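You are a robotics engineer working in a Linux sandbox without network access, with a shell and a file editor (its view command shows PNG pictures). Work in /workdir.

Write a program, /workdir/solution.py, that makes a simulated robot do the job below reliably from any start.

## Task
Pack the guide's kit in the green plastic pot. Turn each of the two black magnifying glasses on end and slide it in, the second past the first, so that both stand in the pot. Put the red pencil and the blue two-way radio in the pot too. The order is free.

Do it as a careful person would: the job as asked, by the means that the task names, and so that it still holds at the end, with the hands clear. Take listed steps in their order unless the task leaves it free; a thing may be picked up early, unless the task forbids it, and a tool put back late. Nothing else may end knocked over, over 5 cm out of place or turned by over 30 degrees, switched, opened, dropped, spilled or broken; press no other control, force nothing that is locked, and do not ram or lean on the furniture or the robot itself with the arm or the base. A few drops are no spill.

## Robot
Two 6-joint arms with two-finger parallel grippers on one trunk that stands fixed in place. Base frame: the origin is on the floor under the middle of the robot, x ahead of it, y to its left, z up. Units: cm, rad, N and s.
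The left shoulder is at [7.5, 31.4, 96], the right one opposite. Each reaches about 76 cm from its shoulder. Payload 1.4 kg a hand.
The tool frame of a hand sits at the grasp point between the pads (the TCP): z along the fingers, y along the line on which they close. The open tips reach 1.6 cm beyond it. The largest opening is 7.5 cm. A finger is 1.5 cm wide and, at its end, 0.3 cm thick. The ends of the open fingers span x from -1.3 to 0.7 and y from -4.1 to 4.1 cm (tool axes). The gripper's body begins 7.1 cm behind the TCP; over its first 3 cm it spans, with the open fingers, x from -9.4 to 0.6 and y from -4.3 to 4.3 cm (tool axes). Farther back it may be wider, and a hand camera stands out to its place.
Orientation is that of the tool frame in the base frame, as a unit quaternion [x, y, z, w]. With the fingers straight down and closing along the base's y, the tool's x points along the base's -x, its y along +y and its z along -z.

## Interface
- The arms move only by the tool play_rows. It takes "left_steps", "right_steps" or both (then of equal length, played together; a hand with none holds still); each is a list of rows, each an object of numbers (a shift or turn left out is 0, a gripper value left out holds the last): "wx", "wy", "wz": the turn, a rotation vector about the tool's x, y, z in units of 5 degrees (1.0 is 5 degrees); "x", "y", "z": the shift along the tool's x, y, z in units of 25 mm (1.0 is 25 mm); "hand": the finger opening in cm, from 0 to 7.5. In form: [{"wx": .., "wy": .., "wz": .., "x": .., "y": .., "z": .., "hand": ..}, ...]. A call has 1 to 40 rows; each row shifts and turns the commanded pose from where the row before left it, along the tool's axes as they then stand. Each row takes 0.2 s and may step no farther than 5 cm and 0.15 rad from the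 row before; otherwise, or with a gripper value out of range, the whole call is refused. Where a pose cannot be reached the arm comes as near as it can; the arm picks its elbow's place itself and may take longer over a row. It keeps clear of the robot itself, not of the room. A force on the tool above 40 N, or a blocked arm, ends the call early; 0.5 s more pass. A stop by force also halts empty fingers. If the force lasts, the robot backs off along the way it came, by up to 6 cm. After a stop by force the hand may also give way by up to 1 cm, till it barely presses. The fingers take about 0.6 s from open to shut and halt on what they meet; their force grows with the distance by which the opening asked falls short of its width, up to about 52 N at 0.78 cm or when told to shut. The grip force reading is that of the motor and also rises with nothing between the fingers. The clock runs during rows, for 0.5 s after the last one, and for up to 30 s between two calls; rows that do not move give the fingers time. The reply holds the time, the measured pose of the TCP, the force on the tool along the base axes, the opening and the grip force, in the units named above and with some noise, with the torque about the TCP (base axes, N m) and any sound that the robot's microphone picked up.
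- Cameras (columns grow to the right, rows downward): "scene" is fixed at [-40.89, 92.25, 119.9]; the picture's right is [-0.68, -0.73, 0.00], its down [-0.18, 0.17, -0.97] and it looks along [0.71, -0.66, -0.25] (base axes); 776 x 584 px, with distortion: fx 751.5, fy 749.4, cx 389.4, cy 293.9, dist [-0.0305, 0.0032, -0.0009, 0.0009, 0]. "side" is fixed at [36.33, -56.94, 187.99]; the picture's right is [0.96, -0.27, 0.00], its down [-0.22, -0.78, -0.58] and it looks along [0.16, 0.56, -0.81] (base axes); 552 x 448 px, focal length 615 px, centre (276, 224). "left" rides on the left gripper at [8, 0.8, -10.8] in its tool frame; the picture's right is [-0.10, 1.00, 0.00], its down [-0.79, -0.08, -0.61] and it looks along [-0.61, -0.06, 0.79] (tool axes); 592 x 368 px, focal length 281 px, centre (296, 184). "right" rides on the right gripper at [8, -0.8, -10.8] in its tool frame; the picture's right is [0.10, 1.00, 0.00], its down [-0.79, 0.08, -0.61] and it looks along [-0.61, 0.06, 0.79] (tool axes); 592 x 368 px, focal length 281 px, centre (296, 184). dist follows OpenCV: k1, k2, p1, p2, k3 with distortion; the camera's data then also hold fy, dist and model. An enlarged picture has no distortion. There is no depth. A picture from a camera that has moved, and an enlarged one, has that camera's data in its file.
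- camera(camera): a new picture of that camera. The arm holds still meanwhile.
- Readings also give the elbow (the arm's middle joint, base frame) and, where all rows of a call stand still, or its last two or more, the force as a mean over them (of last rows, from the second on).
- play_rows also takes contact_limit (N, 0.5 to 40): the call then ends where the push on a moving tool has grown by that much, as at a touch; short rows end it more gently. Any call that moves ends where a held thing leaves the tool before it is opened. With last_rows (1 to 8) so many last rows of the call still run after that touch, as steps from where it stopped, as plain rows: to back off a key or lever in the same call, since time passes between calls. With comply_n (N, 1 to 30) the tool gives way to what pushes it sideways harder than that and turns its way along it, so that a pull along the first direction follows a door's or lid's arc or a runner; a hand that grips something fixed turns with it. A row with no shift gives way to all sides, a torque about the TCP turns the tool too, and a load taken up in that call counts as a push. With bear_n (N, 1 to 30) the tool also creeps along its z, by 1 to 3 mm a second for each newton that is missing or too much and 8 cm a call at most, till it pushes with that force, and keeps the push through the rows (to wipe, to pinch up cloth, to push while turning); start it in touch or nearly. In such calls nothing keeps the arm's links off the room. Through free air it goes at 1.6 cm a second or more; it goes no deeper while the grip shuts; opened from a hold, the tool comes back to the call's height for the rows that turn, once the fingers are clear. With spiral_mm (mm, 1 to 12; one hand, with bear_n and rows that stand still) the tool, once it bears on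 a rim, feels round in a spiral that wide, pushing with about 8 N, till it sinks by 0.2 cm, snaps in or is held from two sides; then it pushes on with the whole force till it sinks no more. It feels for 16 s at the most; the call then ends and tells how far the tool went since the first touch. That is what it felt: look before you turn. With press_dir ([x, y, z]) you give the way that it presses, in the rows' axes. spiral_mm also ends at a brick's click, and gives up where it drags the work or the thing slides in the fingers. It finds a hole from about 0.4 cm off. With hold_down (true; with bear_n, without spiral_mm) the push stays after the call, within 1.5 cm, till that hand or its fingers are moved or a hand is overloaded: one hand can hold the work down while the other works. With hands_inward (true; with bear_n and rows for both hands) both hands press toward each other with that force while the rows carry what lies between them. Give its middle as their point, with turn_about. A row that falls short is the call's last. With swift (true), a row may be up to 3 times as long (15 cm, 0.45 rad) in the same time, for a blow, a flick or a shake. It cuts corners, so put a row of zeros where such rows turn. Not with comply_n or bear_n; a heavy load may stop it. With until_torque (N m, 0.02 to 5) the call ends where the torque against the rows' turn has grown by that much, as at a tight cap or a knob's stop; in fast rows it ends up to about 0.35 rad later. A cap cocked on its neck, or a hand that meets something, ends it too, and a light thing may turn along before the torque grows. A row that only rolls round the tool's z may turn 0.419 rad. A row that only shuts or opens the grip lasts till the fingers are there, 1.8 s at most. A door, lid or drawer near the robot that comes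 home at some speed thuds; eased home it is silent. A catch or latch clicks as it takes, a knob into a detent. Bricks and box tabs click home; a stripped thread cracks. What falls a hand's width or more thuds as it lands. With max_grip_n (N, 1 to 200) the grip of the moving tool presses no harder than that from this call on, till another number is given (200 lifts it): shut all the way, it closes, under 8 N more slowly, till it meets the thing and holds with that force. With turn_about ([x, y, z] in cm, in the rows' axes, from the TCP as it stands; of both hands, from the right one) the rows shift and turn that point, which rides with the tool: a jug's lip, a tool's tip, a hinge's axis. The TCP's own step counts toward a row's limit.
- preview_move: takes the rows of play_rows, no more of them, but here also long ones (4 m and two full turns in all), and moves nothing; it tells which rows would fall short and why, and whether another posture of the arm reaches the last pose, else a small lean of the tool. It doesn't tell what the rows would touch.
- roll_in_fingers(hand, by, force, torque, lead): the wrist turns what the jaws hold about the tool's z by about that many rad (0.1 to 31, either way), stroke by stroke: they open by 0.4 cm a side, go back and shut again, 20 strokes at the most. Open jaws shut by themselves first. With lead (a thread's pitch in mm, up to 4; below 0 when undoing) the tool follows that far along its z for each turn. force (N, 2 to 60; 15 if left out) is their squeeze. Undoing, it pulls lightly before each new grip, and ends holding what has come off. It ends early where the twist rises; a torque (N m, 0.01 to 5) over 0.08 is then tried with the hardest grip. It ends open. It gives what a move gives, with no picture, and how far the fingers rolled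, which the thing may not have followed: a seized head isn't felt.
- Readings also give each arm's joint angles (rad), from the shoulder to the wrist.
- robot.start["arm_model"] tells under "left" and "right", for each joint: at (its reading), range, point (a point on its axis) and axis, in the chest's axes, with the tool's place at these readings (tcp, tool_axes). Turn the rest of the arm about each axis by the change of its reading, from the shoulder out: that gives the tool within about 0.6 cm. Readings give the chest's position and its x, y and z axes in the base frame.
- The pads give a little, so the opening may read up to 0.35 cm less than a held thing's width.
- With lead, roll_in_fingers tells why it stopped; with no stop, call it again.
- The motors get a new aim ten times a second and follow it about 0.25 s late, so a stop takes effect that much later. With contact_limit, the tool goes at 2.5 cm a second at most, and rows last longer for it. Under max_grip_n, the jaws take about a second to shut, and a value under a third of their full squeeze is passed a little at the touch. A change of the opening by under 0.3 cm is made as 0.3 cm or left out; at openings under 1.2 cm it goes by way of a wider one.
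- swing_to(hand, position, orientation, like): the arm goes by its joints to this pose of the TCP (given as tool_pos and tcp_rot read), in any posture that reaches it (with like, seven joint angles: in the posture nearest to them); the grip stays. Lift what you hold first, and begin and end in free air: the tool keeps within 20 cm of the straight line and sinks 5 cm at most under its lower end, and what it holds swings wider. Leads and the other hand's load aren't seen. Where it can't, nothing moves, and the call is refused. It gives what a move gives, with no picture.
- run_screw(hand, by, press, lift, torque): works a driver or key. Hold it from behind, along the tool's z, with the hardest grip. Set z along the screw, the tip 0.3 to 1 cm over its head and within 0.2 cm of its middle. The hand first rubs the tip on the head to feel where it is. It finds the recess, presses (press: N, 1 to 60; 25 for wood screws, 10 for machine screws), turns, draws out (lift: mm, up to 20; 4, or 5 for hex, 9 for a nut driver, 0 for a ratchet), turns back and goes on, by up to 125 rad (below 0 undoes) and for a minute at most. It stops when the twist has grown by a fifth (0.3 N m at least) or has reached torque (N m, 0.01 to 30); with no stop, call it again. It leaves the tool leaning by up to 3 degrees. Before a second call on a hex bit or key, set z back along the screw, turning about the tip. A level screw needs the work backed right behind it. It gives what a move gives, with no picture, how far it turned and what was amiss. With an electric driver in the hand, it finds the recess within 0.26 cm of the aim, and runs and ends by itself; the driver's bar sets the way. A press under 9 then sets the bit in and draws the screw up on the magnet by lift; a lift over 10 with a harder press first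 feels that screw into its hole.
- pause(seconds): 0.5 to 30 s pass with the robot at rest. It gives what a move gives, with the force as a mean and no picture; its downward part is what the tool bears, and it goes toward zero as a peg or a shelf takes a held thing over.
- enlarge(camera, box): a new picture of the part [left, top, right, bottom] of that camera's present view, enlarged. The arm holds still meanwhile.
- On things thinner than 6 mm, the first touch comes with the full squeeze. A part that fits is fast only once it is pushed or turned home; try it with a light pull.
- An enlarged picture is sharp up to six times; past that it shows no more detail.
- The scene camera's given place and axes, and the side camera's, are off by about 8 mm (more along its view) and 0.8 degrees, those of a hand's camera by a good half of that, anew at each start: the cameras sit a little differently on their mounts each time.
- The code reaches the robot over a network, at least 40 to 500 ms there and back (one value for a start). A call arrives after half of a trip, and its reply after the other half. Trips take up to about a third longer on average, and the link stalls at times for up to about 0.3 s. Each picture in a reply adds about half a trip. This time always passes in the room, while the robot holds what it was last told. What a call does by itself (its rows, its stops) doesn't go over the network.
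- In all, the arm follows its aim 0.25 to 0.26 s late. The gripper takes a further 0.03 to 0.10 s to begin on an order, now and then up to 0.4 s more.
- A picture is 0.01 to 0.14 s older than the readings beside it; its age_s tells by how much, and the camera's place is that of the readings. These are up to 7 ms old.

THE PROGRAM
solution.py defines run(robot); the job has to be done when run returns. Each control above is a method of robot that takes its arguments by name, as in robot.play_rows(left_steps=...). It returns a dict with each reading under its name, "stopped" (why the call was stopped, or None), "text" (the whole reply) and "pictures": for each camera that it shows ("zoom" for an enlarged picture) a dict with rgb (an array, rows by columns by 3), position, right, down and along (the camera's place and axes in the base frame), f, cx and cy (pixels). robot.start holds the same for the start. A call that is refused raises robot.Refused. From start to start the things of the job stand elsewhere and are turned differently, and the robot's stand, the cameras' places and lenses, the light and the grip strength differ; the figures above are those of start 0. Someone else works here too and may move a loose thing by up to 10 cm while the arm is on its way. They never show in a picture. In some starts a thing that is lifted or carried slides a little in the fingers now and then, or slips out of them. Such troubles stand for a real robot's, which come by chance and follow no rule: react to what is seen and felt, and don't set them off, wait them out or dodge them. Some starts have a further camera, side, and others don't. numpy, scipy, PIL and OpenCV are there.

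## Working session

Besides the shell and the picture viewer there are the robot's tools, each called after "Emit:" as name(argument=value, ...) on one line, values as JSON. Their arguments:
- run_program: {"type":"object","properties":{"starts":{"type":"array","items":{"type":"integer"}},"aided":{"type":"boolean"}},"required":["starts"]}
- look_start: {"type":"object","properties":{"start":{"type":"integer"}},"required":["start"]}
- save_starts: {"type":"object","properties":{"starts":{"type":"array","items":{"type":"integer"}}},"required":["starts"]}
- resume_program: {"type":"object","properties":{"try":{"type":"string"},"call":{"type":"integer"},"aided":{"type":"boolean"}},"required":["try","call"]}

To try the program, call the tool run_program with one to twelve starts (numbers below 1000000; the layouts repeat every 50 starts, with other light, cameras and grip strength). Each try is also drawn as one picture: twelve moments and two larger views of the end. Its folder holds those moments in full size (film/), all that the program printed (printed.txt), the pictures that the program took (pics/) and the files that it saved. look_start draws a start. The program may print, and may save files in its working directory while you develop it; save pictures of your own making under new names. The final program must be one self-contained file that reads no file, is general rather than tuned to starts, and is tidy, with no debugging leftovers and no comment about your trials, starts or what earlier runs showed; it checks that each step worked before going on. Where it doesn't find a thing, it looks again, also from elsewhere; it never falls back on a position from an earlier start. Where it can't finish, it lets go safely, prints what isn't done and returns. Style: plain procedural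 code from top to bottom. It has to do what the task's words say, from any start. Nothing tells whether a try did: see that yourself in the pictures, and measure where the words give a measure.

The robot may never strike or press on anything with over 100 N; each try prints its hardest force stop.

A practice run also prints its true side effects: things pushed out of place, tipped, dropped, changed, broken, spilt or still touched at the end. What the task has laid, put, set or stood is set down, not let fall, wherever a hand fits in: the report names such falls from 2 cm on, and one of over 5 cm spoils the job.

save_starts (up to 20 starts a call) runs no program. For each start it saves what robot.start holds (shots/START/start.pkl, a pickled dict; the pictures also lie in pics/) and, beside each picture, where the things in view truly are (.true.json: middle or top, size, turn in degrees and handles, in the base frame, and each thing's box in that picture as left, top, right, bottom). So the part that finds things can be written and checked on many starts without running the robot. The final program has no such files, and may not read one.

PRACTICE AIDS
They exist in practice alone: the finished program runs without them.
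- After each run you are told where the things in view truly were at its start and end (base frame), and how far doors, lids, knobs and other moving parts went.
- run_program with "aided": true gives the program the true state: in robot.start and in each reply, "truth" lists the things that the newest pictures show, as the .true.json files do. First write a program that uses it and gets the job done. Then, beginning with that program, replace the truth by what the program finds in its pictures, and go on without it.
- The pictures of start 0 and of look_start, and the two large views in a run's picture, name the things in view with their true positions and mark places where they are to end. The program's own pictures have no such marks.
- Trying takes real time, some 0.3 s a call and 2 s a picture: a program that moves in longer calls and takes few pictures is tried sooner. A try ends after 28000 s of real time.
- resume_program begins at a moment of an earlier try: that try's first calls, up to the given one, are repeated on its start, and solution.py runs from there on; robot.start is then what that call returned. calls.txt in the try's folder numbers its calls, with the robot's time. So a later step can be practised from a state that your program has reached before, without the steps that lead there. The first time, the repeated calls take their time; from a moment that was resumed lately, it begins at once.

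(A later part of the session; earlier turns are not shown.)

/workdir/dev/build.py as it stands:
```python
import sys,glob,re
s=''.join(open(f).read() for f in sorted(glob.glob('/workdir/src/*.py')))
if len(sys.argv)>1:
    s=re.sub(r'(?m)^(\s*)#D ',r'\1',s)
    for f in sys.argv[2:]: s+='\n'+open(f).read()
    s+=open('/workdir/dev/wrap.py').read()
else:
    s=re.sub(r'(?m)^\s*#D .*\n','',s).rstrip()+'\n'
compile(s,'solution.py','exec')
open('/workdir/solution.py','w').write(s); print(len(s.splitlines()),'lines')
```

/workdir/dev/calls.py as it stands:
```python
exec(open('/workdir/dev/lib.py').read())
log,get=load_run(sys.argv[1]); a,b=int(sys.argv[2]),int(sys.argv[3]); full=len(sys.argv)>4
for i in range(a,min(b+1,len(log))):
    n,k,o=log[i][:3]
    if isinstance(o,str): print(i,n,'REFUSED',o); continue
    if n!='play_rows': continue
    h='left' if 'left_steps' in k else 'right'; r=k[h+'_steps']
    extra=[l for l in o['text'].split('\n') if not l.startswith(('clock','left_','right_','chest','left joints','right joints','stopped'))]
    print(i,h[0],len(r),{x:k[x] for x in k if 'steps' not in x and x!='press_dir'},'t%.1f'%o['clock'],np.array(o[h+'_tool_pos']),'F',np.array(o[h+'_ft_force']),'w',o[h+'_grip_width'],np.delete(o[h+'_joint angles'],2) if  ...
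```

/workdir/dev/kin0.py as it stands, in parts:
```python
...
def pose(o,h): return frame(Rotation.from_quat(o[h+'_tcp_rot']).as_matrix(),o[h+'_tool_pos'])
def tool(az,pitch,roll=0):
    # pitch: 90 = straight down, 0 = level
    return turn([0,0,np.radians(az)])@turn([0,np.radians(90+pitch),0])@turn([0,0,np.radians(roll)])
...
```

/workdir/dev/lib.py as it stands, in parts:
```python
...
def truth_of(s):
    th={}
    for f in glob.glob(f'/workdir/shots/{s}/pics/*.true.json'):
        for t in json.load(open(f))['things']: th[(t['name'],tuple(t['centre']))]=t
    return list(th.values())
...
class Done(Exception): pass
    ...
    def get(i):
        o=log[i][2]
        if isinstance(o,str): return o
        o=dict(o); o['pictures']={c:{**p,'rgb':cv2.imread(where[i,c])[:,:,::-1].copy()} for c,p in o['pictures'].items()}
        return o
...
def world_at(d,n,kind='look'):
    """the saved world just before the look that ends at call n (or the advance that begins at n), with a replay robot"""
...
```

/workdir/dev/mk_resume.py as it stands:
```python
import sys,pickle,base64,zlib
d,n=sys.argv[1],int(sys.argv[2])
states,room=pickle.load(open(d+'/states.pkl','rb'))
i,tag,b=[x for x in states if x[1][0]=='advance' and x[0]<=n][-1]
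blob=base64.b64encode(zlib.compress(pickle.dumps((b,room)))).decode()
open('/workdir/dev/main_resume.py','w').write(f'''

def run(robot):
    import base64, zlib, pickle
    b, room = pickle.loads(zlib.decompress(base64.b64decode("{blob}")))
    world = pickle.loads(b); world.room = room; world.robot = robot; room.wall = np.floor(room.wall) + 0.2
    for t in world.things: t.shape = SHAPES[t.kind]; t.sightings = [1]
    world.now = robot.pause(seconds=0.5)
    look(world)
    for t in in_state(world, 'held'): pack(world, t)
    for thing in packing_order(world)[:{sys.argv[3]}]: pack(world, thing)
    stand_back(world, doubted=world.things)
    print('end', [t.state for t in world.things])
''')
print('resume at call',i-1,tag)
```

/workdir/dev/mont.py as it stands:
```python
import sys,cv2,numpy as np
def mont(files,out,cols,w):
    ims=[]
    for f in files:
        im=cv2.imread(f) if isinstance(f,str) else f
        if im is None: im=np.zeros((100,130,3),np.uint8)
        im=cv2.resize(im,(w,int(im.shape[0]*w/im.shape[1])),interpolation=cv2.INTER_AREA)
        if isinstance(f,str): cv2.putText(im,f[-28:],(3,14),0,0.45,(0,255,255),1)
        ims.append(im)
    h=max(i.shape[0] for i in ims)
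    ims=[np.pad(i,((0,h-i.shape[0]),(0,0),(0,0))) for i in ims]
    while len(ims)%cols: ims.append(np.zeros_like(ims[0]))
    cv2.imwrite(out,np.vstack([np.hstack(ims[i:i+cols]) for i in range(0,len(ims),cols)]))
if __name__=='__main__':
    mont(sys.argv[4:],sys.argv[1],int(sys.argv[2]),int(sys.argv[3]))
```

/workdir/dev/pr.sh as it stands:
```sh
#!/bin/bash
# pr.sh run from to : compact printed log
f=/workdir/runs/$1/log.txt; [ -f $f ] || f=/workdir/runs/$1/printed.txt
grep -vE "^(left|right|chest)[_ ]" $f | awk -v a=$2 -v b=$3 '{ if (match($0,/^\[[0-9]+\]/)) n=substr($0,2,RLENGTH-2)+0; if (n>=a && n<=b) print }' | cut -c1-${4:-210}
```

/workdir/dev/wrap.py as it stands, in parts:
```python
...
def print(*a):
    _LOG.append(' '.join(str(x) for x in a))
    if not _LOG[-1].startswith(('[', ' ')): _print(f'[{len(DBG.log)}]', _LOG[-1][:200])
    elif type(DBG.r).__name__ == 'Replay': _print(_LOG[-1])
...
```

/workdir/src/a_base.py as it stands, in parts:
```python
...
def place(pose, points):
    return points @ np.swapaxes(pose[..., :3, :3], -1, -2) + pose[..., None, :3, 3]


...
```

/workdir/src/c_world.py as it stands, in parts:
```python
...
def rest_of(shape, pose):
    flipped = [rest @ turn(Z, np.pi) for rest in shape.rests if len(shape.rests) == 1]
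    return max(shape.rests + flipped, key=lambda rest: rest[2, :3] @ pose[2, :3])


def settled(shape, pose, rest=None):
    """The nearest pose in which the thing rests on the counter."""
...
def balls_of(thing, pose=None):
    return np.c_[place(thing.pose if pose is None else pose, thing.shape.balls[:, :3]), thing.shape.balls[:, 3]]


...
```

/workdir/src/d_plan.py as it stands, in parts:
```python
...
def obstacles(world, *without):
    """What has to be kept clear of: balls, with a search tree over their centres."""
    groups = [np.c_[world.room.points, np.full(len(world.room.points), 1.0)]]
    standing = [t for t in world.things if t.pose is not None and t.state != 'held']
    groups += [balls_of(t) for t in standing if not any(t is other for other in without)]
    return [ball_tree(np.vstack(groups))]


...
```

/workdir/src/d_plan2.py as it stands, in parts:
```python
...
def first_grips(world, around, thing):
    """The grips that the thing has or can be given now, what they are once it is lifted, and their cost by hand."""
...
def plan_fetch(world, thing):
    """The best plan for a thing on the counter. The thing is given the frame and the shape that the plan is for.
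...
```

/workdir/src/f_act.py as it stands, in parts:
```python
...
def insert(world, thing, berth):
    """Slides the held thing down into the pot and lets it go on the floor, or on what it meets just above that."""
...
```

View /workdir/runs/021_start43/film.png

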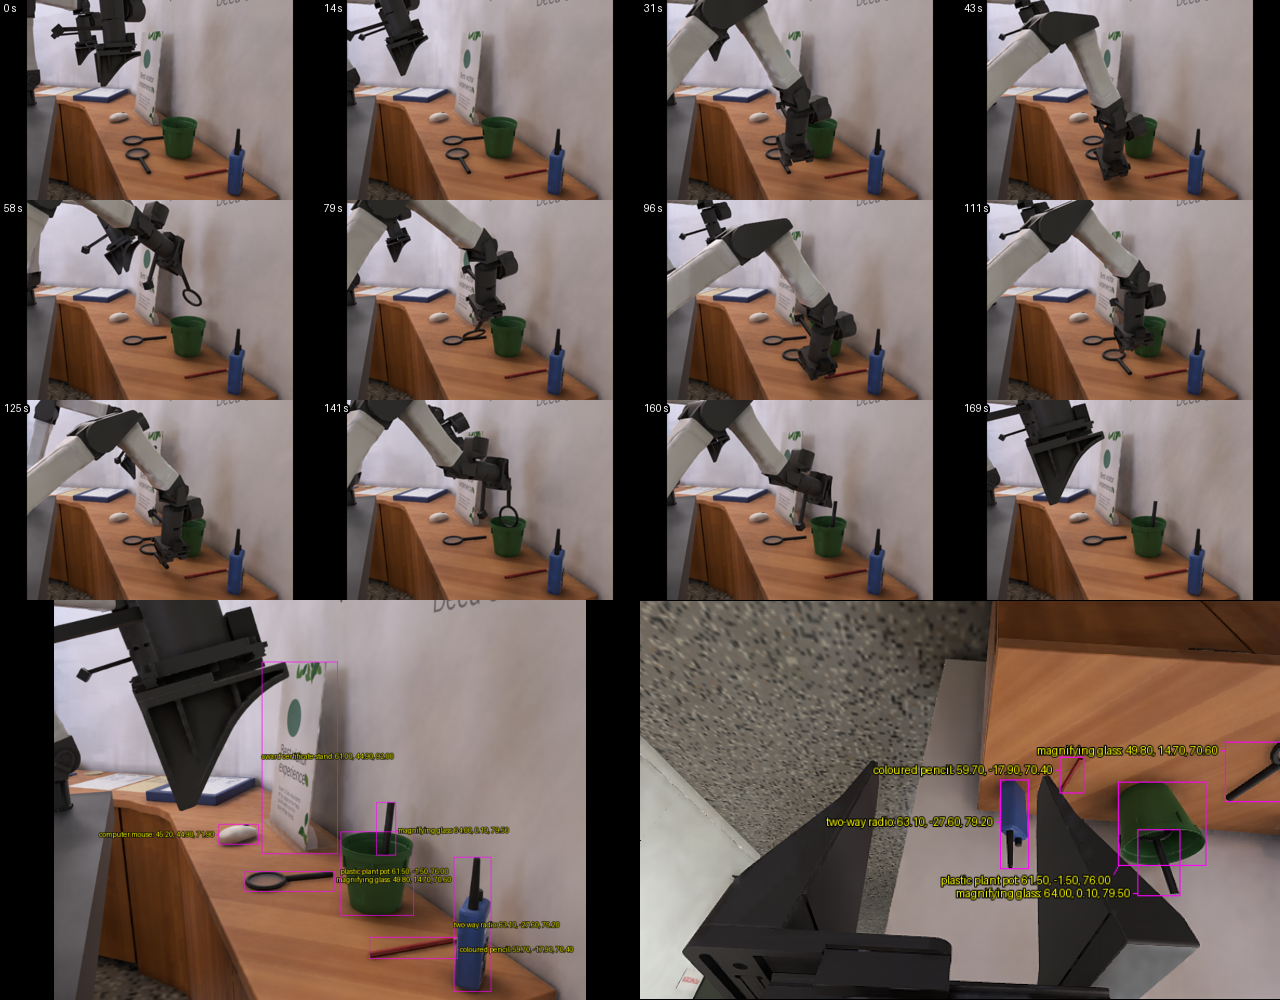

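```bash
cd /workdir
python3 dev/build.py dbg
```

```text
1801 lines
```

Emit:
run_program(starts=[148,149,143,145,101,108,112,116,125,127,130,139], aided=true)

```text
start 148: the program ran to its end; ended at 300 s after 239 calls; force stops 0; side effects: none; picture: runs/022_start148/film.png
truly, at the start (base frame, cm): magnifying glass middle [47.5, 24.3, 70.6], turned 3.0 degrees; plastic plant pot middle [59.1, -0.1, 76.0], turned 1.0 degrees; magnifying glass middle [39.6, 6.4, 70.6], turned -93.0 degrees; coloured pencil middle [42.3, -27.3, 70.4], turned -157.0 degrees; two-way radio middle [63.4, -24.5, 79.2], turned -24.0 degrees; award certificate stand middle [54.7, 48.0, 92.0], turned -88.0 degrees; computer mouse middle [38.9, 48.0, 71.9], turned -60.0 degrees
truly, at the end (base frame, cm): magnifying glass middle [59.5, -3.7, 79.0], turned -109.0 degrees; plastic plant pot middle [59.9, -0.7, 76.0], turned -1.0 degrees; magnifying glass middle [61.8, -3.2, 79.4], turned -61.0 degrees; coloured pencil middle [56.4, -2.0, 77.4], turned 121.0 degrees; two-way radio middle [58.5, 0.9, 79.6], turned 43.0 degrees; award certificate stand middle [54.7, 48.0, 92.0], turned -88.0 degrees; computer mouse middle [38.9, 48.0, 71.9], turned -60.0 degrees
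truly, parts that move: binocular cupboard door turns from 0 (shut) to 100 (open) degrees: 0 at the start, 0 to 0 on the way, 0 at the end; magnifier cupboard door turns from 0 (shut) to 100 (open) degrees: 0 at the start, 0 to 0 on the way, 0 at the end
[172] Setback: the pencil has been moved
[240] The kit is packed.
real 912 cpu 84

start 149: the program ran to its end; ended at 339 s after 253 calls; force stops 0; side effects: none; picture: runs/022_start149/film.png
truly, at the start (base frame, cm): magnifying glass middle [46.4, 19.5, 70.6], turned -17.0 degrees; plastic plant pot middle [48.1, -7.2, 76.0], turned 75.0 degrees; magnifying glass middle [33.3, 1.0, 70.6], turned -90.0 degrees; coloured pencil middle [40.0, -24.8, 70.4], turned 6.0 degrees; two-way radio middle [60.7, -20.6, 79.2], turned -13.0 degrees; award certificate stand middle [50.8, 48.0, 92.0], turned -88.0 degrees; computer mouse middle [35.0, 48.0, 71.9], turned -60.0 degrees
truly, at the end (base frame, cm): magnifying glass middle [49.0, -5.7, 79.5], turned 62.0 degrees; plastic plant pot middle [48.2, -7.2, 76.0], turned 76.0 degrees; magnifying glass middle [50.6, -5.9, 79.5], turned 32.0 degrees; coloured pencil middle [43.9, -9.7, 77.4], turned 121.0 degrees; two-way radio middle [46.3, -7.8, 79.6], turned -60.0 degrees; award certificate stand middle [50.8, 48.0, 92.0], turned -88.0 degrees; computer mouse middle [35.0, 48.0, 71.9], turned -60.0 degrees
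truly, parts that move: binocular cupboard door turns from 0 (shut) to 100 (open) degrees: 0 at the start, 0 to 0 on the way, 0 at the end; magnifier cupboard door turns from 0 (shut) to 100 (open) degrees: 0 at the start, 0 to 0 on the way, 0 at the end
[19] Setback: the second glass has been moved
[254] The kit is packed.
real 993 cpu 80

start 143: the program ran to its end; ended at 391 s after 312 calls; force stops 0; side effects: none; picture: runs/022_start143/film.png
truly, at the start (base frame, cm): magnifying glass middle [49.8, 14.7, 70.6], turned -7.0 degrees; plastic plant pot middle [58.0, -1.1, 76.0], turned 95.0 degrees; magnifying glass middle [43.5, -2.1, 70.6], turned -90.0 degrees; coloured pencil middle [59.7, -17.9, 70.4], turned -93.0 degrees; two-way radio middle [63.1, -27.6, 79.2], turned 43.0 degrees; computer mouse middle [45.2, 44.9, 71.9], turned -60.0 degrees; award certificate stand middle [61.0, 44.9, 92.0], turned -88.0 degrees
truly, at the end (base frame, cm): magnifying glass middle [59.4, 0.6, 79.5], turned 40.0 degrees; plastic plant pot middle [58.2, -0.8, 76.0], turned 93.0 degrees; magnifying glass middle [60.9, 0.2, 79.5], turned 20.0 degrees; coloured pencil middle [58.9, -4.6, 77.4], turned 155.0 degrees; two-way radio middle [56.3, -1.5, 79.6], turned 112.0 degrees; computer mouse middle [45.2, 44.9, 71.9], turned -60.0 degrees; award certificate stand middle [61.0, 44.9, 92.0], turned -88.0 degrees
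truly, parts that move: binocular cupboard door turns from 0 (shut) to 100 (open) degrees: 0 at the start, 0 to 0 on the way, 0 at the end; magnifier cupboard door turns from 0 (shut) to 100 (open) degrees: 0 at the start, 0 to 0 on the way, 0 at the end
[313] The kit is packed.
real 1193 cpu 110

start 145: the program ran to its end; ended at 472 s after 370 calls; force stops 0; side effects: none; picture: runs/022_start145/film.png
truly, at the start (base frame, cm): magnifying glass middle [47.9, 31.2, 70.6], turned 85.0 degrees; plastic plant pot middle [64.4, 8.0, 76.0], turned -2.0 degrees; magnifying glass middle [43.5, 6.8, 70.6], turned -90.0 degrees; coloured pencil middle [58.4, -12.3, 70.4], turned 155.0 degrees; two-way radio middle [54.5, -21.9, 79.2], turned -179.0 degrees; computer mouse middle [45.2, 53.8, 71.9], turned -60.0 degrees; award certificate stand middle [61.0, 53.8, 92.0], turned -88.0 degrees
truly, at the end (base frame, cm): magnifying glass middle [64.7, 13.3, 79.0], turned 96.0 degrees; plastic plant pot middle [64.6, 10.3, 76.0], turned -9.0 degrees; magnifying glass middle [65.9, 13.9, 79.0], turned 93.0 degrees; coloured pencil middle [61.0, 11.5, 77.4], turned -139.0 degrees; two-way radio middle [63.1, 8.7, 79.6], turned 137.0 degrees; computer mouse middle [45.2, 53.8, 71.9], turned -60.0 degrees; award certificate stand middle [61.0, 53.8, 92.0], turned -88.0 degrees
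truly, parts that move: binocular cupboard door turns from 0 (shut) to 100 (open) degrees: 0 at the start, 0 to 0 on the way, 0 at the end; magnifier cupboard door turns from 0 (shut) to 100 (open) degrees: 0 at the start, 0 to 0 on the way, 0 at the end; reference book cupboard door turns from 0 (shut) to 100 (open) degrees: 0 at the start, 0 to 0 on the way, 0 at the end
[143] Setback: the radio has shifted in the fingers
[169] Setback: something is in the way of the right hand
[177] Setback: right hand out of reach, approached as far as the arm can: row 5 (row 5: the arm is stretched; short by 0.6 cm and 0.017 rad)
[203] Setback: something is in the way of the right hand
[230] Setback: something is in the way of the right hand
[371] The kit is packed.
real 1472 cpu 129

start 101: the program ran to its end; ended at 337 s after 248 calls; force stops 0; side effects: none; picture: runs/022_start101/film.png
truly, at the start (base frame, cm): magnifying glass middle [41.9, 20.3, 70.6], turned -103.0 degrees; plastic plant pot middle [55.9, -13.0, 76.0], turned -52.0 degrees; magnifying glass middle [38.5, -2.1, 70.6], turned -90.0 degrees; coloured pencil middle [41.0, -26.4, 70.4], turned -89.0 degrees; two-way radio middle [59.1, -27.4, 79.2], turned -154.0 degrees; award certificate stand middle [56.0, 44.9, 92.0], turned -88.0 degrees; computer mouse middle [40.2, 44.9, 71.9], turned -60.0 degrees
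truly, at the end (base frame, cm): magnifying glass middle [57.8, -16.8, 79.1], turned -89.0 degrees; plastic plant pot middle [56.4, -13.3, 76.0], turned -53.0 degrees; magnifying glass middle [58.8, -14.4, 79.0], turned -6.0 degrees; coloured pencil middle [53.0, -15.3, 77.4], turned 30.0 degrees; two-way radio middle [54.9, -11.7, 79.6], turned -138.0 degrees; award certificate stand middle [56.0, 44.9, 92.0], turned -88.0 degrees; computer mouse middle [40.2, 44.9, 71.9], turned -60.0 degrees
truly, parts that move: magnifier cupboard door turns from 0 (shut) to 100 (open) degrees: 0 at the start, 0 to 0 on the way, 0 at the end; binocular cupboard door turns from 0 (shut) to 100 (open) degrees: 0 at the start, 0 to 0 on the way, 0 at the end
[82] Setback: stopped in row 15 (left hand): the held thing left the tool; the commanded pose is now the measured one
[249] The kit is packed.
real 1012 cpu 90

start 108: the program ran to its end; ended at 419 s after 277 calls; force stops 0; side effects: none; picture: runs/022_start108/film.png
truly, at the start (base frame, cm): magnifying glass middle [58.3, 37.6, 70.6], turned 0.0 degrees; plastic plant pot middle [64.1, 15.9, 76.0], turned -171.0 degrees; magnifying glass middle [42.2, 12.1, 70.6], turned 179.0 degrees; coloured pencil middle [53.6, -10.7, 70.4], turned 24.0 degrees; two-way radio middle [62.4, 0.0, 79.2], turned -169.0 degrees; computer mouse middle [45.2, 64.3, 71.9], turned -60.0 degrees; award certificate stand middle [61.0, 64.3, 92.0], turned -88.0 degrees
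truly, at the end (base frame, cm): magnifying glass middle [63.9, 18.6, 79.1], turned 108.0 degrees; plastic plant pot middle [64.2, 15.9, 76.0], turned -171.0 degrees; magnifying glass middle [64.6, 19.6, 79.0], turned 106.0 degrees; coloured pencil middle [60.6, 17.1, 77.4], turned -60.0 degrees; two-way radio middle [63.3, 13.9, 79.6], turned 156.0 degrees; computer mouse middle [45.2, 64.3, 71.9], turned -60.0 degrees
truly, parts that move: magnifier cupboard door turns from 0 (shut) to 100 (open) degrees: 0 at the start, 0 to 0 on the way, 0 at the end; binocular cupboard door turns from 0 (shut) to 100 (open) degrees: 0 at the start, 0 to 0 on the way, 0 at the end
[278] The kit is packed.
real 1201 cpu 88

start 112: the program ran to its end; ended at 353 s after 274 calls; force stops 0; side effects: none; picture: runs/022_start112/film.png
truly, at the start (base frame, cm): magnifying glass middle [53.0, 17.2, 70.6], turned -13.0 degrees; plastic plant pot middle [63.1, -1.1, 76.0], turned -2.0 degrees; magnifying glass middle [43.5, -1.7, 70.6], turned -90.0 degrees; coloured pencil middle [42.8, -18.2, 70.4], turned -72.0 degrees; two-way radio middle [66.4, -18.4, 79.2], turned -159.0 degrees; computer mouse middle [45.2, 45.2, 71.9], turned -60.0 degrees; award certificate stand middle [61.0, 45.2, 92.0], turned -88.0 degrees
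truly, at the end (base frame, cm): magnifying glass middle [62.8, 1.6, 79.1], turned 110.0 degrees; plastic plant pot middle [63.2, -1.1, 76.0], turned -2.0 degrees; magnifying glass middle [65.8, 1.4, 79.1], turned 19.0 degrees; coloured pencil middle [59.6, 0.2, 77.4], turned 48.0 degrees; two-way radio middle [62.6, -3.2, 79.6], turned 161.0 degrees; computer mouse middle [45.2, 45.2, 71.9], turned -60.0 degrees; award certificate stand middle [61.0, 45.2, 92.0], turned -88.0 degrees
truly, parts that move: binocular cupboard door turns from 0 (shut) to 100 (open) degrees: 0 at the start, 0 to 0 on the way, 0 at the end; magnifier cupboard door turns from 0 (shut) to 100 (open) degrees: 0 at the start, 0 to 0 on the way, 0 at the end
[206] Setback: stopped in row 4 (right hand): the held thing left the tool; the commanded pose is now the measured one
[275] The kit is packed.
real 1019 cpu 84

start 116: the program ran to its end; ended at 392 s after 296 calls; force stops 0; side effects: none; picture: runs/022_start116/film.png
truly, at the start (base frame, cm): magnifying glass middle [47.9, 17.1, 70.6], turned -162.0 degrees; plastic plant pot middle [68.3, -12.5, 76.0], turned 0.0 degrees; magnifying glass middle [47.9, -2.0, 70.6], turned 14.0 degrees; coloured pencil middle [48.0, -26.6, 70.4], turned 40.0 degrees; two-way radio middle [57.9, -26.1, 79.2], turned -89.0 degrees; computer mouse middle [50.2, 44.7, 71.9], turned -60.0 degrees; award certificate stand middle [66.0, 44.7, 92.0], turned -88.0 degrees
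truly, at the end (base frame, cm): magnifying glass middle [71.3, -11.7, 79.0], turned 25.0 degrees; plastic plant pot middle [68.4, -12.6, 76.0], turned 0.0 degrees; magnifying glass middle [71.1, -15.0, 79.0], turned -65.0 degrees; coloured pencil middle [66.3, -15.4, 77.4], turned 124.0 degrees; two-way radio middle [66.4, -11.8, 79.6], turned -112.0 degrees; computer mouse middle [50.2, 44.7, 71.9], turned -60.0 degrees; award certificate stand middle [66.0, 44.7, 92.0], turned -88.0 degrees
truly, parts that move: binocular cupboard door turns from 0 (shut) to 100 (open) degrees: 0 at the start, 0 to 0 on the way, 0 at the end; magnifier cupboard door turns from 0 (shut) to 100 (open) degrees: 0 at the start, 0 to 0 on the way, 0 at the end
[29] Setback: stopped in row 3 (right hand): the held thing left the tool; the commanded pose is now the measured one
[136] Setback: stopped in row 6 (right hand): the held thing left the tool; the commanded pose is now the measured one
[297] The kit is packed.
real 1124 cpu 80

start 125: the program ran to its end; ended at 307 s after 201 calls; force stops 0; side effects: none; picture: runs/022_start125/film.png
truly, at the start (base frame, cm): magnifying glass middle [46.3, 25.8, 70.6], turned -82.0 degrees; plastic plant pot middle [58.6, 3.2, 76.0], turned 52.0 degrees; magnifying glass middle [39.4, 0.0, 70.6], turned -70.0 degrees; coloured pencil middle [48.2, -25.7, 70.4], turned 177.0 degrees; two-way radio middle [64.9, -24.8, 79.2], turned 84.0 degrees
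truly, at the end (base frame, cm): magnifying glass middle [58.2, 5.1, 79.2], turned 124.0 degrees; plastic plant pot middle [58.9, 3.5, 76.0], turned 52.0 degrees; magnifying glass middle [61.2, 5.0, 79.5], turned 20.0 degrees; coloured pencil middle [55.7, 0.9, 78.5], turned -87.0 degrees; two-way radio middle [57.5, 2.3, 79.6], turned 130.0 degrees; computer mouse middle [45.2, 44.3, 71.9], turned -60.0 degrees; award certificate stand middle [61.0, 44.2, 92.0], turned -88.0 degrees
truly, parts that move: binocular cupboard door turns from 0 (shut) to 100 (open) degrees: 0 at the start, 0 to 0 on the way, 0 at the end; magnifier cupboard door turns from 0 (shut) to 100 (open) degrees: 0 at the start, 0 to 0 on the way, 0 at the end
[202] The kit is packed.
real 913 cpu 66

start 127: the program ran to its end; ended at 333 s after 281 calls; force stops 0; side effects: none; picture: runs/022_start127/film.png
truly, at the start (base frame, cm): magnifying glass middle [49.7, 16.4, 70.6], turned 3.0 degrees; plastic plant pot middle [38.9, -13.2, 76.0], turned 6.0 degrees; magnifying glass middle [33.3, 7.4, 70.6], turned 84.0 degrees; coloured pencil middle [45.0, -26.9, 70.4], turned -133.0 degrees; two-way radio middle [61.5, -21.3, 79.2], turned 136.0 degrees; award certificate stand middle [52.5, 43.0, 92.0], turned -88.0 degrees; computer mouse middle [36.7, 43.0, 71.9], turned -60.0 degrees
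truly, at the end (base frame, cm): magnifying glass middle [40.0, -14.9, 79.5], turned -60.0 degrees; plastic plant pot middle [39.1, -13.4, 76.0], turned 5.0 degrees; magnifying glass middle [40.8, -15.8, 79.5], turned -58.0 degrees; coloured pencil middle [35.5, -14.7, 77.4], turned -20.0 degrees; two-way radio middle [38.1, -11.6, 79.6], turned -151.0 degrees; award certificate stand middle [52.5, 43.0, 92.0], turned -88.0 degrees; computer mouse middle [36.7, 43.0, 71.9], turned -60.0 degrees
truly, parts that move: magnifier cupboard door turns from 0 (shut) to 100 (open) degrees: 0 at the start, 0 to 0 on the way, 0 at the end; binocular cupboard door turns from 0 (shut) to 100 (open) degrees: 0 at the start, 0 to 0 on the way, 0 at the end
[282] The kit is packed.
real 1004 cpu 93

start 130: the program ran to its end; ended at 376 s after 238 calls; force stops 0; side effects: none; picture: runs/022_start130/film.png
truly, at the start (base frame, cm): magnifying glass middle [49.2, 39.5, 70.6], turned -89.0 degrees; plastic plant pot middle [59.4, 8.2, 76.0], turned 66.0 degrees; magnifying glass middle [40.7, 5.8, 70.6], turned -85.0 degrees; coloured pencil middle [39.9, -12.1, 70.4], turned 2.0 degrees; two-way radio middle [67.9, -18.3, 79.2], turned -153.0 degrees; computer mouse middle [45.2, 59.0, 71.9], turned -60.0 degrees; award certificate stand middle [61.0, 59.0, 92.0], turned -88.0 degrees
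truly, at the end (base frame, cm): magnifying glass middle [62.9, 7.1, 78.7], turned -20.0 degrees; plastic plant pot middle [59.4, 8.2, 76.0], turned 66.0 degrees; magnifying glass middle [61.6, 7.4, 78.8], turned -13.0 degrees; coloured pencil middle [55.7, 8.6, 77.4], turned 87.0 degrees; two-way radio middle [67.9, -18.3, 79.2], turned -153.0 degrees; computer mouse middle [45.2, 59.0, 71.9], turned -60.0 degrees; award certificate stand middle [61.0, 59.0, 92.0], turned -88.0 degrees
truly, parts that move: magnifier cupboard door turns from 0 (shut) to 100 (open) degrees: 0 at the start, 0 to 0 on the way, 0 at the end; binocular cupboard door turns from 0 (shut) to 100 (open) degrees: 0 at the start, 0 to 0 on the way, 0 at the end
[114] Setback: the radio cannot be reached
[121] Setback: the radio cannot be reached
[125] Setback: the radio cannot be reached
[129] Setback: the radio cannot be reached
[133] Setback: the radio cannot be reached
[137] Setback: the radio cannot be reached
[141] Setback: the radio cannot be reached
[145] Setback: the radio cannot be reached
[203] Setback: the radio cannot be reached
[207] Setback: the radio cannot be reached
[211] Setback: the radio cannot be reached
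[215] Setback: the radio cannot be reached
[219] Setback: the radio cannot be reached
[223] Setback: the radio cannot be reached
[227] Setback: the radio cannot be reached
[231] Setback: the radio cannot be reached
[239] Not in the pot: radio
real 1101 cpu 121

start 139: the program ran to its end; ended at 349 s after 281 calls; force stops 0; side effects: none; picture: runs/022_start139/film.png
truly, at the start (base frame, cm): magnifying glass middle [58.8, 29.1, 70.6], turned 5.0 degrees; plastic plant pot middle [59.1, 3.2, 76.0], turned -67.0 degrees; magnifying glass middle [41.1, 19.8, 70.6], turned 81.0 degrees; coloured pencil middle [54.9, -15.7, 70.4], turned 180.0 degrees; two-way radio middle [67.7, -19.5, 79.2], turned 152.0 degrees; computer mouse middle [45.2, 52.7, 71.9], turned -60.0 degrees; award certificate stand middle [61.0, 52.7, 92.0], turned -88.0 degrees
truly, at the end (base frame, cm): magnifying glass middle [59.1, 6.2, 79.0], turned 100.0 degrees; plastic plant pot middle [59.1, 3.2, 76.0], turned -67.0 degrees; magnifying glass middle [62.0, 5.7, 79.0], turned 18.0 degrees; coloured pencil middle [55.5, 4.5, 77.4], turned -96.0 degrees; two-way radio middle [58.0, 1.3, 79.6], turned 149.0 degrees; computer mouse middle [45.2, 52.7, 71.9], turned -60.0 degrees; award certificate stand middle [61.0, 52.7, 92.0], turned -88.0 degrees
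truly, parts that move: magnifier cupboard door turns from 0 (shut) to 100 (open) degrees: 0 at the start, 0 to 0 on the way, 0 at the end; binocular cupboard door turns from 0 (shut) to 100 (open) degrees: 0 at the start, 0 to 0 on the way, 0 at the end
[30] Setback: stopped in row 5 (left hand): the held thing left the tool; the commanded pose is now the measured one
[282] The kit is packed.
real 1039 cpu 87
```

```bash
cd /workdir && cat > dev/t27.py <<'EOF'
from lib import *
w,tag=world_at('/workdir/runs/022_start130',114,'advance'); t=w.things[4]
print(w.room.wall,w.room.front,t.pose[:3],len(w.room.points))
for wall in (w.room.wall,w.room.wall+0.6,w.room.wall+1.6):
    w.room.wall=wall
    around=obstacles(w,t); g,c,cost=first_grips(w,around,t)
    h,i=np.unravel_index(cost.argmin(),cost.shape); tool=settled(t.shape,t.pose,t.rest)@g[i]
    print(wall,cost.min(1),tool[:3,2],tool[:3,3],plan_fetch(w,t).cost)
p=w.room.points; print(np.unique(p[p[:,1]<0][:,:2],axis=0))
EOF
python3 dev/t27.py 2>&1 | head -40; grep -h "PLAN radio" runs/013_start30/log.txt runs/005_start30/printed.txt | head; dev/pr.sh 022_start145 130 300 170 | grep -v "\] look"
```

```text
70.2 36.0 [[  0.91  -0.41   0.    68.17]
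 [  0.41   0.91  -0.   -18.78]
 [  0.     0.     1.    69.98]] 2285
Traceback (most recent call last):
  File "/workdir/dev/t27.py", line 6, in <module>
    around=obstacles(w,t); g,c,cost=first_grips(w,around,t)
                                    ~~~~~~~~~~~^^^^^^^^^^^^
  File "<string>", line 1172, in first_grips
AttributeError: 'types.SimpleNamespace' object has no attribute 'rest'
[161] PLAN radio counter right insert lane -12 cost 3.1 dip 30 s 15.3
[180] PLAN radio held right insert lane -12 cost 1.4 dip 30 s 15.3
[215] PLAN radio held right insert lane -2 cost 2.0 dip 32 s 16.0
[254] PLAN radio held right transfer [49. -2.] cost 4.7 dip 38 s 15.7
[271] PLAN radio counter left insert lane -12 cost 1.7 dip 30 s 15.3
[287] PLAN radio held left insert lane -12 cost 1.4 dip 30 s 15.3
  hover off [-0.1 -0.3 -0.3] [ 0.  -0.4 -0. ]
  step lag [-0.   0.1 -0.7] F [-4.7 -0.7  3. ]
  grasp off [-0.1  0.3 -0.2] [ 0.  0. -0.]
  width 1.04 59.4
[137] PLAN radio held right insert at [-0.7 -2. ] cost 0.5 dip 10 s 15.2
Setback: the radio has shifted in the fingers
[148] PLAN radio held right insert at [-0.7 -2. ] cost 0.7 dip 10 s 18.1
  line up [ 2.1 -3.8 -0. ] [1.5 2.4 2.6]
  line up [ 0.7 -0.3 -0. ] [-0.2  0.5  0.6]
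  step lag [-0.   0.2 -1. ] F [1.7 1.4 0.8]
  aside 0.8 pot 0.1
  step lag [-0.5 -0.1 -3.4] F [1.7 0.3 3.6]
Setback: something is in the way of the right hand
[175] PLAN radio held right insert at [-1.1 -1.9] cost 1.0 dip 9 s 19.1
Setback: right hand out of reach, approached as far as the arm can: row 5 (row 5: the arm is stretched; short by 0.6 cm and 0.017 rad)
[182] PLAN radio held right insert at [-0.4 -2.1] cost 1.6 dip 9 s 19.1
  line up [-2.  -1.7 -0. ] [ 0.5 -1.   0.3]
  line up [-0.1 -0.3 -0. ] [-0.  -0.1  0.7]
  step lag [-0.1  0.2 -1.5] F [ 2.5  2.4 -1. ]
  aside 0.5 pot 0.1
  step lag [-0.6 -0.3 -3.4] F [-2.3 -2.3  0.8]
Setback: something is in the way of the right hand
[209] PLAN radio held right insert at [-0.  -2.2] cost 1.4 dip 5 s 19.3
  line up [ 2.3 -1.   0. ] [ 0.7  0.4 -1.3]
  line up [-0.5 -0.4  0. ] [-0.  -0.3  0.8]
  step lag [-0.1  0.1 -1.8] F [-1.7  0.7  0.5]
  aside 0.4 pot 0.2
  step lag [-0.6 -0.4 -3.4] F [-1.5 -0.7  3.6]
Setback: something is in the way of the right hand
[236] PLAN radio held right insert at [-1.4 -1.6] cost 0.7 dip 1 s 19.4
  line up [7.  1.  1.6] [-1.2  2.4 -1.1]
  line up [-0.6  0.2  1.1] [-0.2 -0.3  0.1]
  step lag [-0.1 -0.  -2.7] F [0.2 0.1 1. ]
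  aside 0.4 pot 0.1
  step lag [-0.2  0.  -0.5] F [-1.8 -0.7  0.7]
  aside 0.9 pot 0.0
  step lag [-0.3 -0.  -0.5] F [-1.4 -1.4  1. ]
  step lag [-0.2 -0.1 -0.3] F [ 1.3 -0.2  1.7]
[268] PLAN pencil counter right transfer [52. 15.] cost 4.7 dip 24 s 12.1
  hover off [ 2.6 -1.4  0.5] [-0.7 -1.5 -0.2]
  hover off [-1.2 -0.1  0.1] [-0.1 -0.4  0.1]
  step lag [-0.3  0.2 -1.2] F [-4.3 -1.9  1.2]
  grasp off [0.1 0.5 0.3] [-0.5 -0.1  0.4]
  width 0.79 58.9
[291] PLAN pencil held right transfer [54.  1.] cost 3.9 dip 24 s 12.1
  step lag [-0.   0.1 -0.2] F [-4.9 -3.2  1.3]
```

```bash
cd /workdir && dev/pr.sh 022_start145 137 268 250 | grep "\] look" | sed -E 's/ gla\/p:[^)]*\)//g; s/pen\/c:[a-z0-9]*//' | cut -c1-150; python3 dev/calls.py runs/022_start145 160 169 f | cut -c1-130; python3 dev/show.py 022_start145 300 143 167
```

```text
[143] look pot/c:sc6si9le9([64.6,10.2],-9.0)  rad/h:sc6si6le6(-0.1 0.1 0.5) err [ 3  1 -2] [-4  0 -2]
[148] look pot/c:sc6si9le9([64.6,10.2],-9.0)  rad/h:sc9si7le9ri9(-0.0 -0.1 0.1) err [ 1  2 -4] [-4  0 -3]
[154] look pot/c:sc7si8le7([64.6,10.2],-9.0)  rad/h:sc8si8le8ri9(-0.0 -0.2 0.0) err [ 4  1 -2] [-3  1  0]
[162] look pot/c:sc7si8le7([64.6,10.2],-9.0)  rad/h:sc8si7le8ri9(-0.0 -0.3 0.1) err [ 4  2 -2] [-4  1 -2]
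[167] look pot/c:sc7si8le7([64.6,10.2],-9.0)  rad/h:sc8si8le6ri9(-0.0 0.0 0.1) err [ 3  2 -2] [-3  0 -1]
[175] look pot/c:sc7si7le8([64.6,10.2],-9.0)  rad/h:sc7si9ri9(0.0 -0.1 -0.2) err [ 1  2 -4] [-2  2 -2]
[182] look pot/c:sc8si9le9([64.6,10.2],-9.0)  rad/h:sc8si9ri9(0.1 -0.2 0.1) err [ 0  2 -4] [-4  1 -3]
[188] look pot/c:sc8si7le7([64.6,10.2],-9.0)  rad/h:sc6si8le8ri9(-0.0 -0.0 0.1) err [ 3  2 -2] [-2  1  0]
[196] look pot/c:sc8si8le7([64.6,10.2],-9.0)  rad/h:sc6si8le9ri9(0.1 -0.2 0.0) err [ 4  2 -2] [-2  2  0]
[201] look pot/c:sc7si8le7([64.6,10.2],-9.0)  rad/h:sc8si8le7ri9(-0.1 0.0 0.2) err [ 3  2 -2] [-2  2 -1]
[209] look pot/c:sc7si7le9([64.6,10.2],-9.0)  rad/h:sc7si7ri9(0.0 -0.1 -0.2) err [ 0  2 -4] [-2  3  6]
[215] look pot/c:sc8si9le8([64.6,10.2],-9.0)  rad/h:sc7si8le7ri9(0.1 -0.2 0.1) err [ 4  2 -3] [-3  2  0]
[223] look pot/c:sc7si8le8([64.6,10.2],-9.0)  rad/h:sc7si8le8ri9(0.1 -0.2 -0.1) err [ 4  2 -2] [-2  2  0]
[228] look pot/c:sc7si7le8([64.6,10.2],-9.0)  rad/h:sc8si8le7ri9(-0.0 0.0 0.0) err [ 4  2 -2] [-3  3 -1]
[236] look pot/c:sc7si7le9([64.6,10.2],-9.0)  rad/h:sc8si8ri9(-0.0 -0.1 -0.1) err [ 1  2 -4] [-1  3  5]
[242] look pot/c:sc8si9le9([64.6,10.2],-9.0)  rad/h:sc8si7le6ri9(0.1 -0.1 0.1) err [ 3  1 -2] [-6  1 -2]
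[249] look pot/c:sc8si8le8([64.6,10.2],-9.0)  rad/h:sc8si8le5ri9(-0.0 -0.0 -0.0) err [ 3  1 -3] [-5  0 -3]
[254] look pot/c:sc7si8le7([64.6,10.2],-9.0)  rad/h:sc7si8le8ri9(0.0 -0.1 -0.0) err [ 3  1 -3] [-4  0 -2]
[259] look pot/c:sc7si8le8([64.6,10.3],-9.0)  rad/h:sc8si8le7ri9(-0.1 0.2 0.2) err [ 3  1 -2] [-4  1 -1]
[268] look pot/c:sc8si9le8([64.6,10.3],-9.0)  rad/p:sc7si7le6(-0.0 -0.0 0.4) err [ 2  1 -2] [-3  0 -2]
162 r 5 {} t210.2 [64.62  9.57 99.96] F [1.7 1.4 0.8] w 0.7 [ 0.61  0.9   1.1  -0.3   1.64  0.06] 
167 r 6 {} t214.9 [64.97  9.75 98.22] F [1.7 0.3 3.6] w 0.7 [ 0.61  0.94  1.17 -0.48  1.65  0.06] 
168 r 2 {} t215.9 [64.7   9.45 97.07] F [-8.2 -5.7 -2.6] w 0.7 [ 0.61  0.94  1.16 -0.4   1.66  0.05] 
169 r 5 {} t217.5 [ 64.6    9.59 103.2 ] F [-4.9 -3.8 -5. ] w 0.7 [ 0.61  0.92  0.88 -0.02  1.65  0.05] 
```

View /workdir/dev/m1.png

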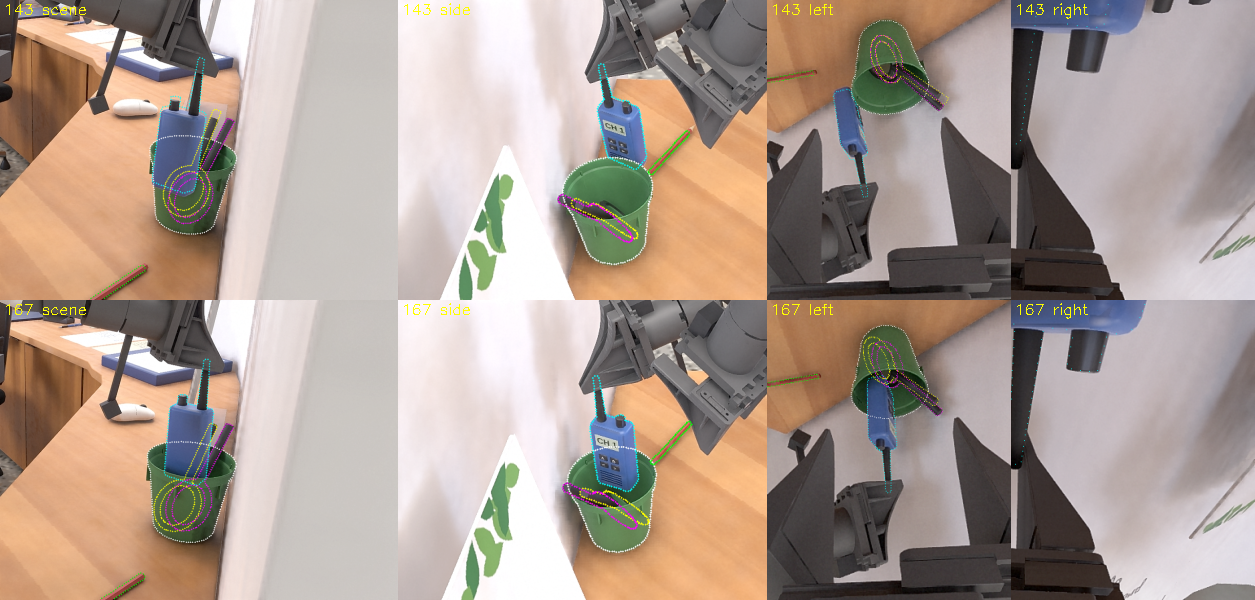

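```bash
cd /workdir && cat > dev/t28.py <<'EOF'
from lib import *
import re
out=[]
for d in sorted(glob.glob('/workdir/runs/0[12][04678]_*')+glob.glob('/workdir/runs/022_*')):
    try: states,room=pickle.load(open(d+'/states.pkl','rb'))
    except Exception: continue
    if room is None: continue
    s=int(d.split('start')[1])%50
    log=pickle.load(open(d+'/calls.pkl','rb')); tr=[]
    for n,k,o in log[:16]:
        if not isinstance(o,str) and o.get('truth'):
            x=o['truth']; tr+=x.get('things',[]) if isinstance(x,dict) else x
    m=[x for x in tr if 'mouse' in x['name']]; p=[x for x in tr if 'pot' in x['name']]
    if not m or not p: continue
    w=pickle.loads(states[0][2]); r=w.things[4]
    e=w.things[0].pose[0,3]-p[0]['centre'][0]
    wall=m[0]['centre'][0]+26.6
    out.append((np.floor(room.wall)-wall,e,np.floor(room.wall)-wall-e,wall-[x for x in tr if 'radio' in x['name']][0]['centre'][0]))
out=np.array(out); print(len(out),out.mean(0),out.std(0)); print(np.sort(out[:,2])); print(np.sort(out[:,3])[:20])
EOF
python3 dev/t28.py
```

```text
56 [-0.23  0.31 -0.54 11.14] [1.83 0.26 1.87 5.93]
[-2.37 -2.15 -2.07 -1.97 -1.95 -1.92 -1.9  -1.88 -1.79 -1.69 -1.55 -1.52 -1.48 -1.44 -1.4  -1.39 -1.38 -1.34 -1.31 -1.29 -1.28 -1.26 -1.22 -1.22 -1.21 -1.17 -1.13 -1.13
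 -1.13 -1.11 -1.11 -1.04 -1.03 -1.02 -1.01 -1.01 -0.98 -0.97 -0.97 -0.94 -0.94 -0.9  -0.89 -0.88 -0.71 -0.45 -0.13 -0.1   2.36  2.91  3.38  3.43  3.48  4.43  5.22  5.28]
[0.9 0.9 1.8 2.1 2.1 3.9 4.  4.1 4.1 5.1 5.4 6.3 6.4 6.7 6.8 6.8 6.8 6.9 6.9 7.7]
```

```bash
cd /workdir && cat > dev/t27.py <<'EOF'
from lib import *
w,tag=world_at('/workdir/runs/022_start130',114,'advance'); t=w.things[4]; t.rest=rest_of(t.shape,t.pose)
b=balls_of(t); print(w.room.wall,(b[:,0]+b[:,3]).max(),place(t.pose,t.shape.holds))
for wall in (70.2,70.5,70.8,71.4,72.0):
    w.room.wall=wall
    around=obstacles(w,t); g,c,cost=first_grips(w,around,t)
    h,i=np.unravel_index(cost.argmin(),cost.shape); tool=settled(t.shape,t.pose,t.rest)@g[i]
    print(wall,cost.min(1),tool[:3,2],tool[:3,3],plan_fetch(w,t).cost)
EOF
python3 dev/t27.py 2>&1 | head -40; python3 - <<'EOF'
import sys; sys.path.insert(0,'/workdir/dev')
from lib import *
for s in range(50):
    th=truth_of(s); r=[t for t in th if 'radio' in t['name']]; m=[t for t in th if 'mouse' in t['name']]; c=[t for t in th if 'certif' in t['name']]
    if r and m: 
        d=m[0]['centre'][0]+26.6-r[0]['centre'][0]
        if d<6: print(s,round(d,1),r[0]['centre'],r[0]['yaw'],m[0]['centre'],c and c[0]['centre'])
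EOF
```

```text
70.2 71.2321946933041 [[ 69.55 -18.21  85.18]
 [ 69.55 -18.21  86.58]]
70.2 [inf inf] [0.91 0.41 0.  ] [ 69.36 -18.27  85.2 ] inf
70.5 [inf inf] [0.91 0.41 0.  ] [ 69.36 -18.27  85.2 ] inf
70.8 [  inf 12.36] [ 0.86 -0.08 -0.5 ] [ 69.37 -18.17  85.3 ] 13.139334171477621
71.4 [ inf 5.16] [ 0.86 -0.08 -0.5 ] [ 69.37 -18.17  85.3 ] 5.939334171477521
72.0 [ inf 1.12] [ 0.86 -0.08 -0.5 ] [ 69.37 -18.17  85.3 ] 1.8242677999648054
0 5.3 [71.5, -10.9, 79.2] -58.0 [50.2, 61.6, 71.9] []
12 5.4 [66.4, -18.4, 79.2] -159.0 [45.2, 45.2, 71.9] [61.0, 45.2, 92.0]
27 1.8 [61.5, -21.3, 79.2] 136.0 [36.7, 43.0, 71.9] [52.5, 43.0, 92.0]
38 4.1 [62.7, -31.2, 79.2] 62.0 [40.2, 40.2, 71.9] [56.0, 40.2, 92.0]
39 4.1 [67.7, -19.5, 79.2] 152.0 [45.2, 52.7, 71.9] [61.0, 52.7, 92.0]
48 2.1 [63.4, -24.5, 79.2] -24.0 [38.9, 48.0, 71.9] [54.7, 48.0, 92.0]
49 0.9 [60.7, -20.6, 79.2] -13.0 [35.0, 48.0, 71.9] [50.8, 48.0, 92.0]
```

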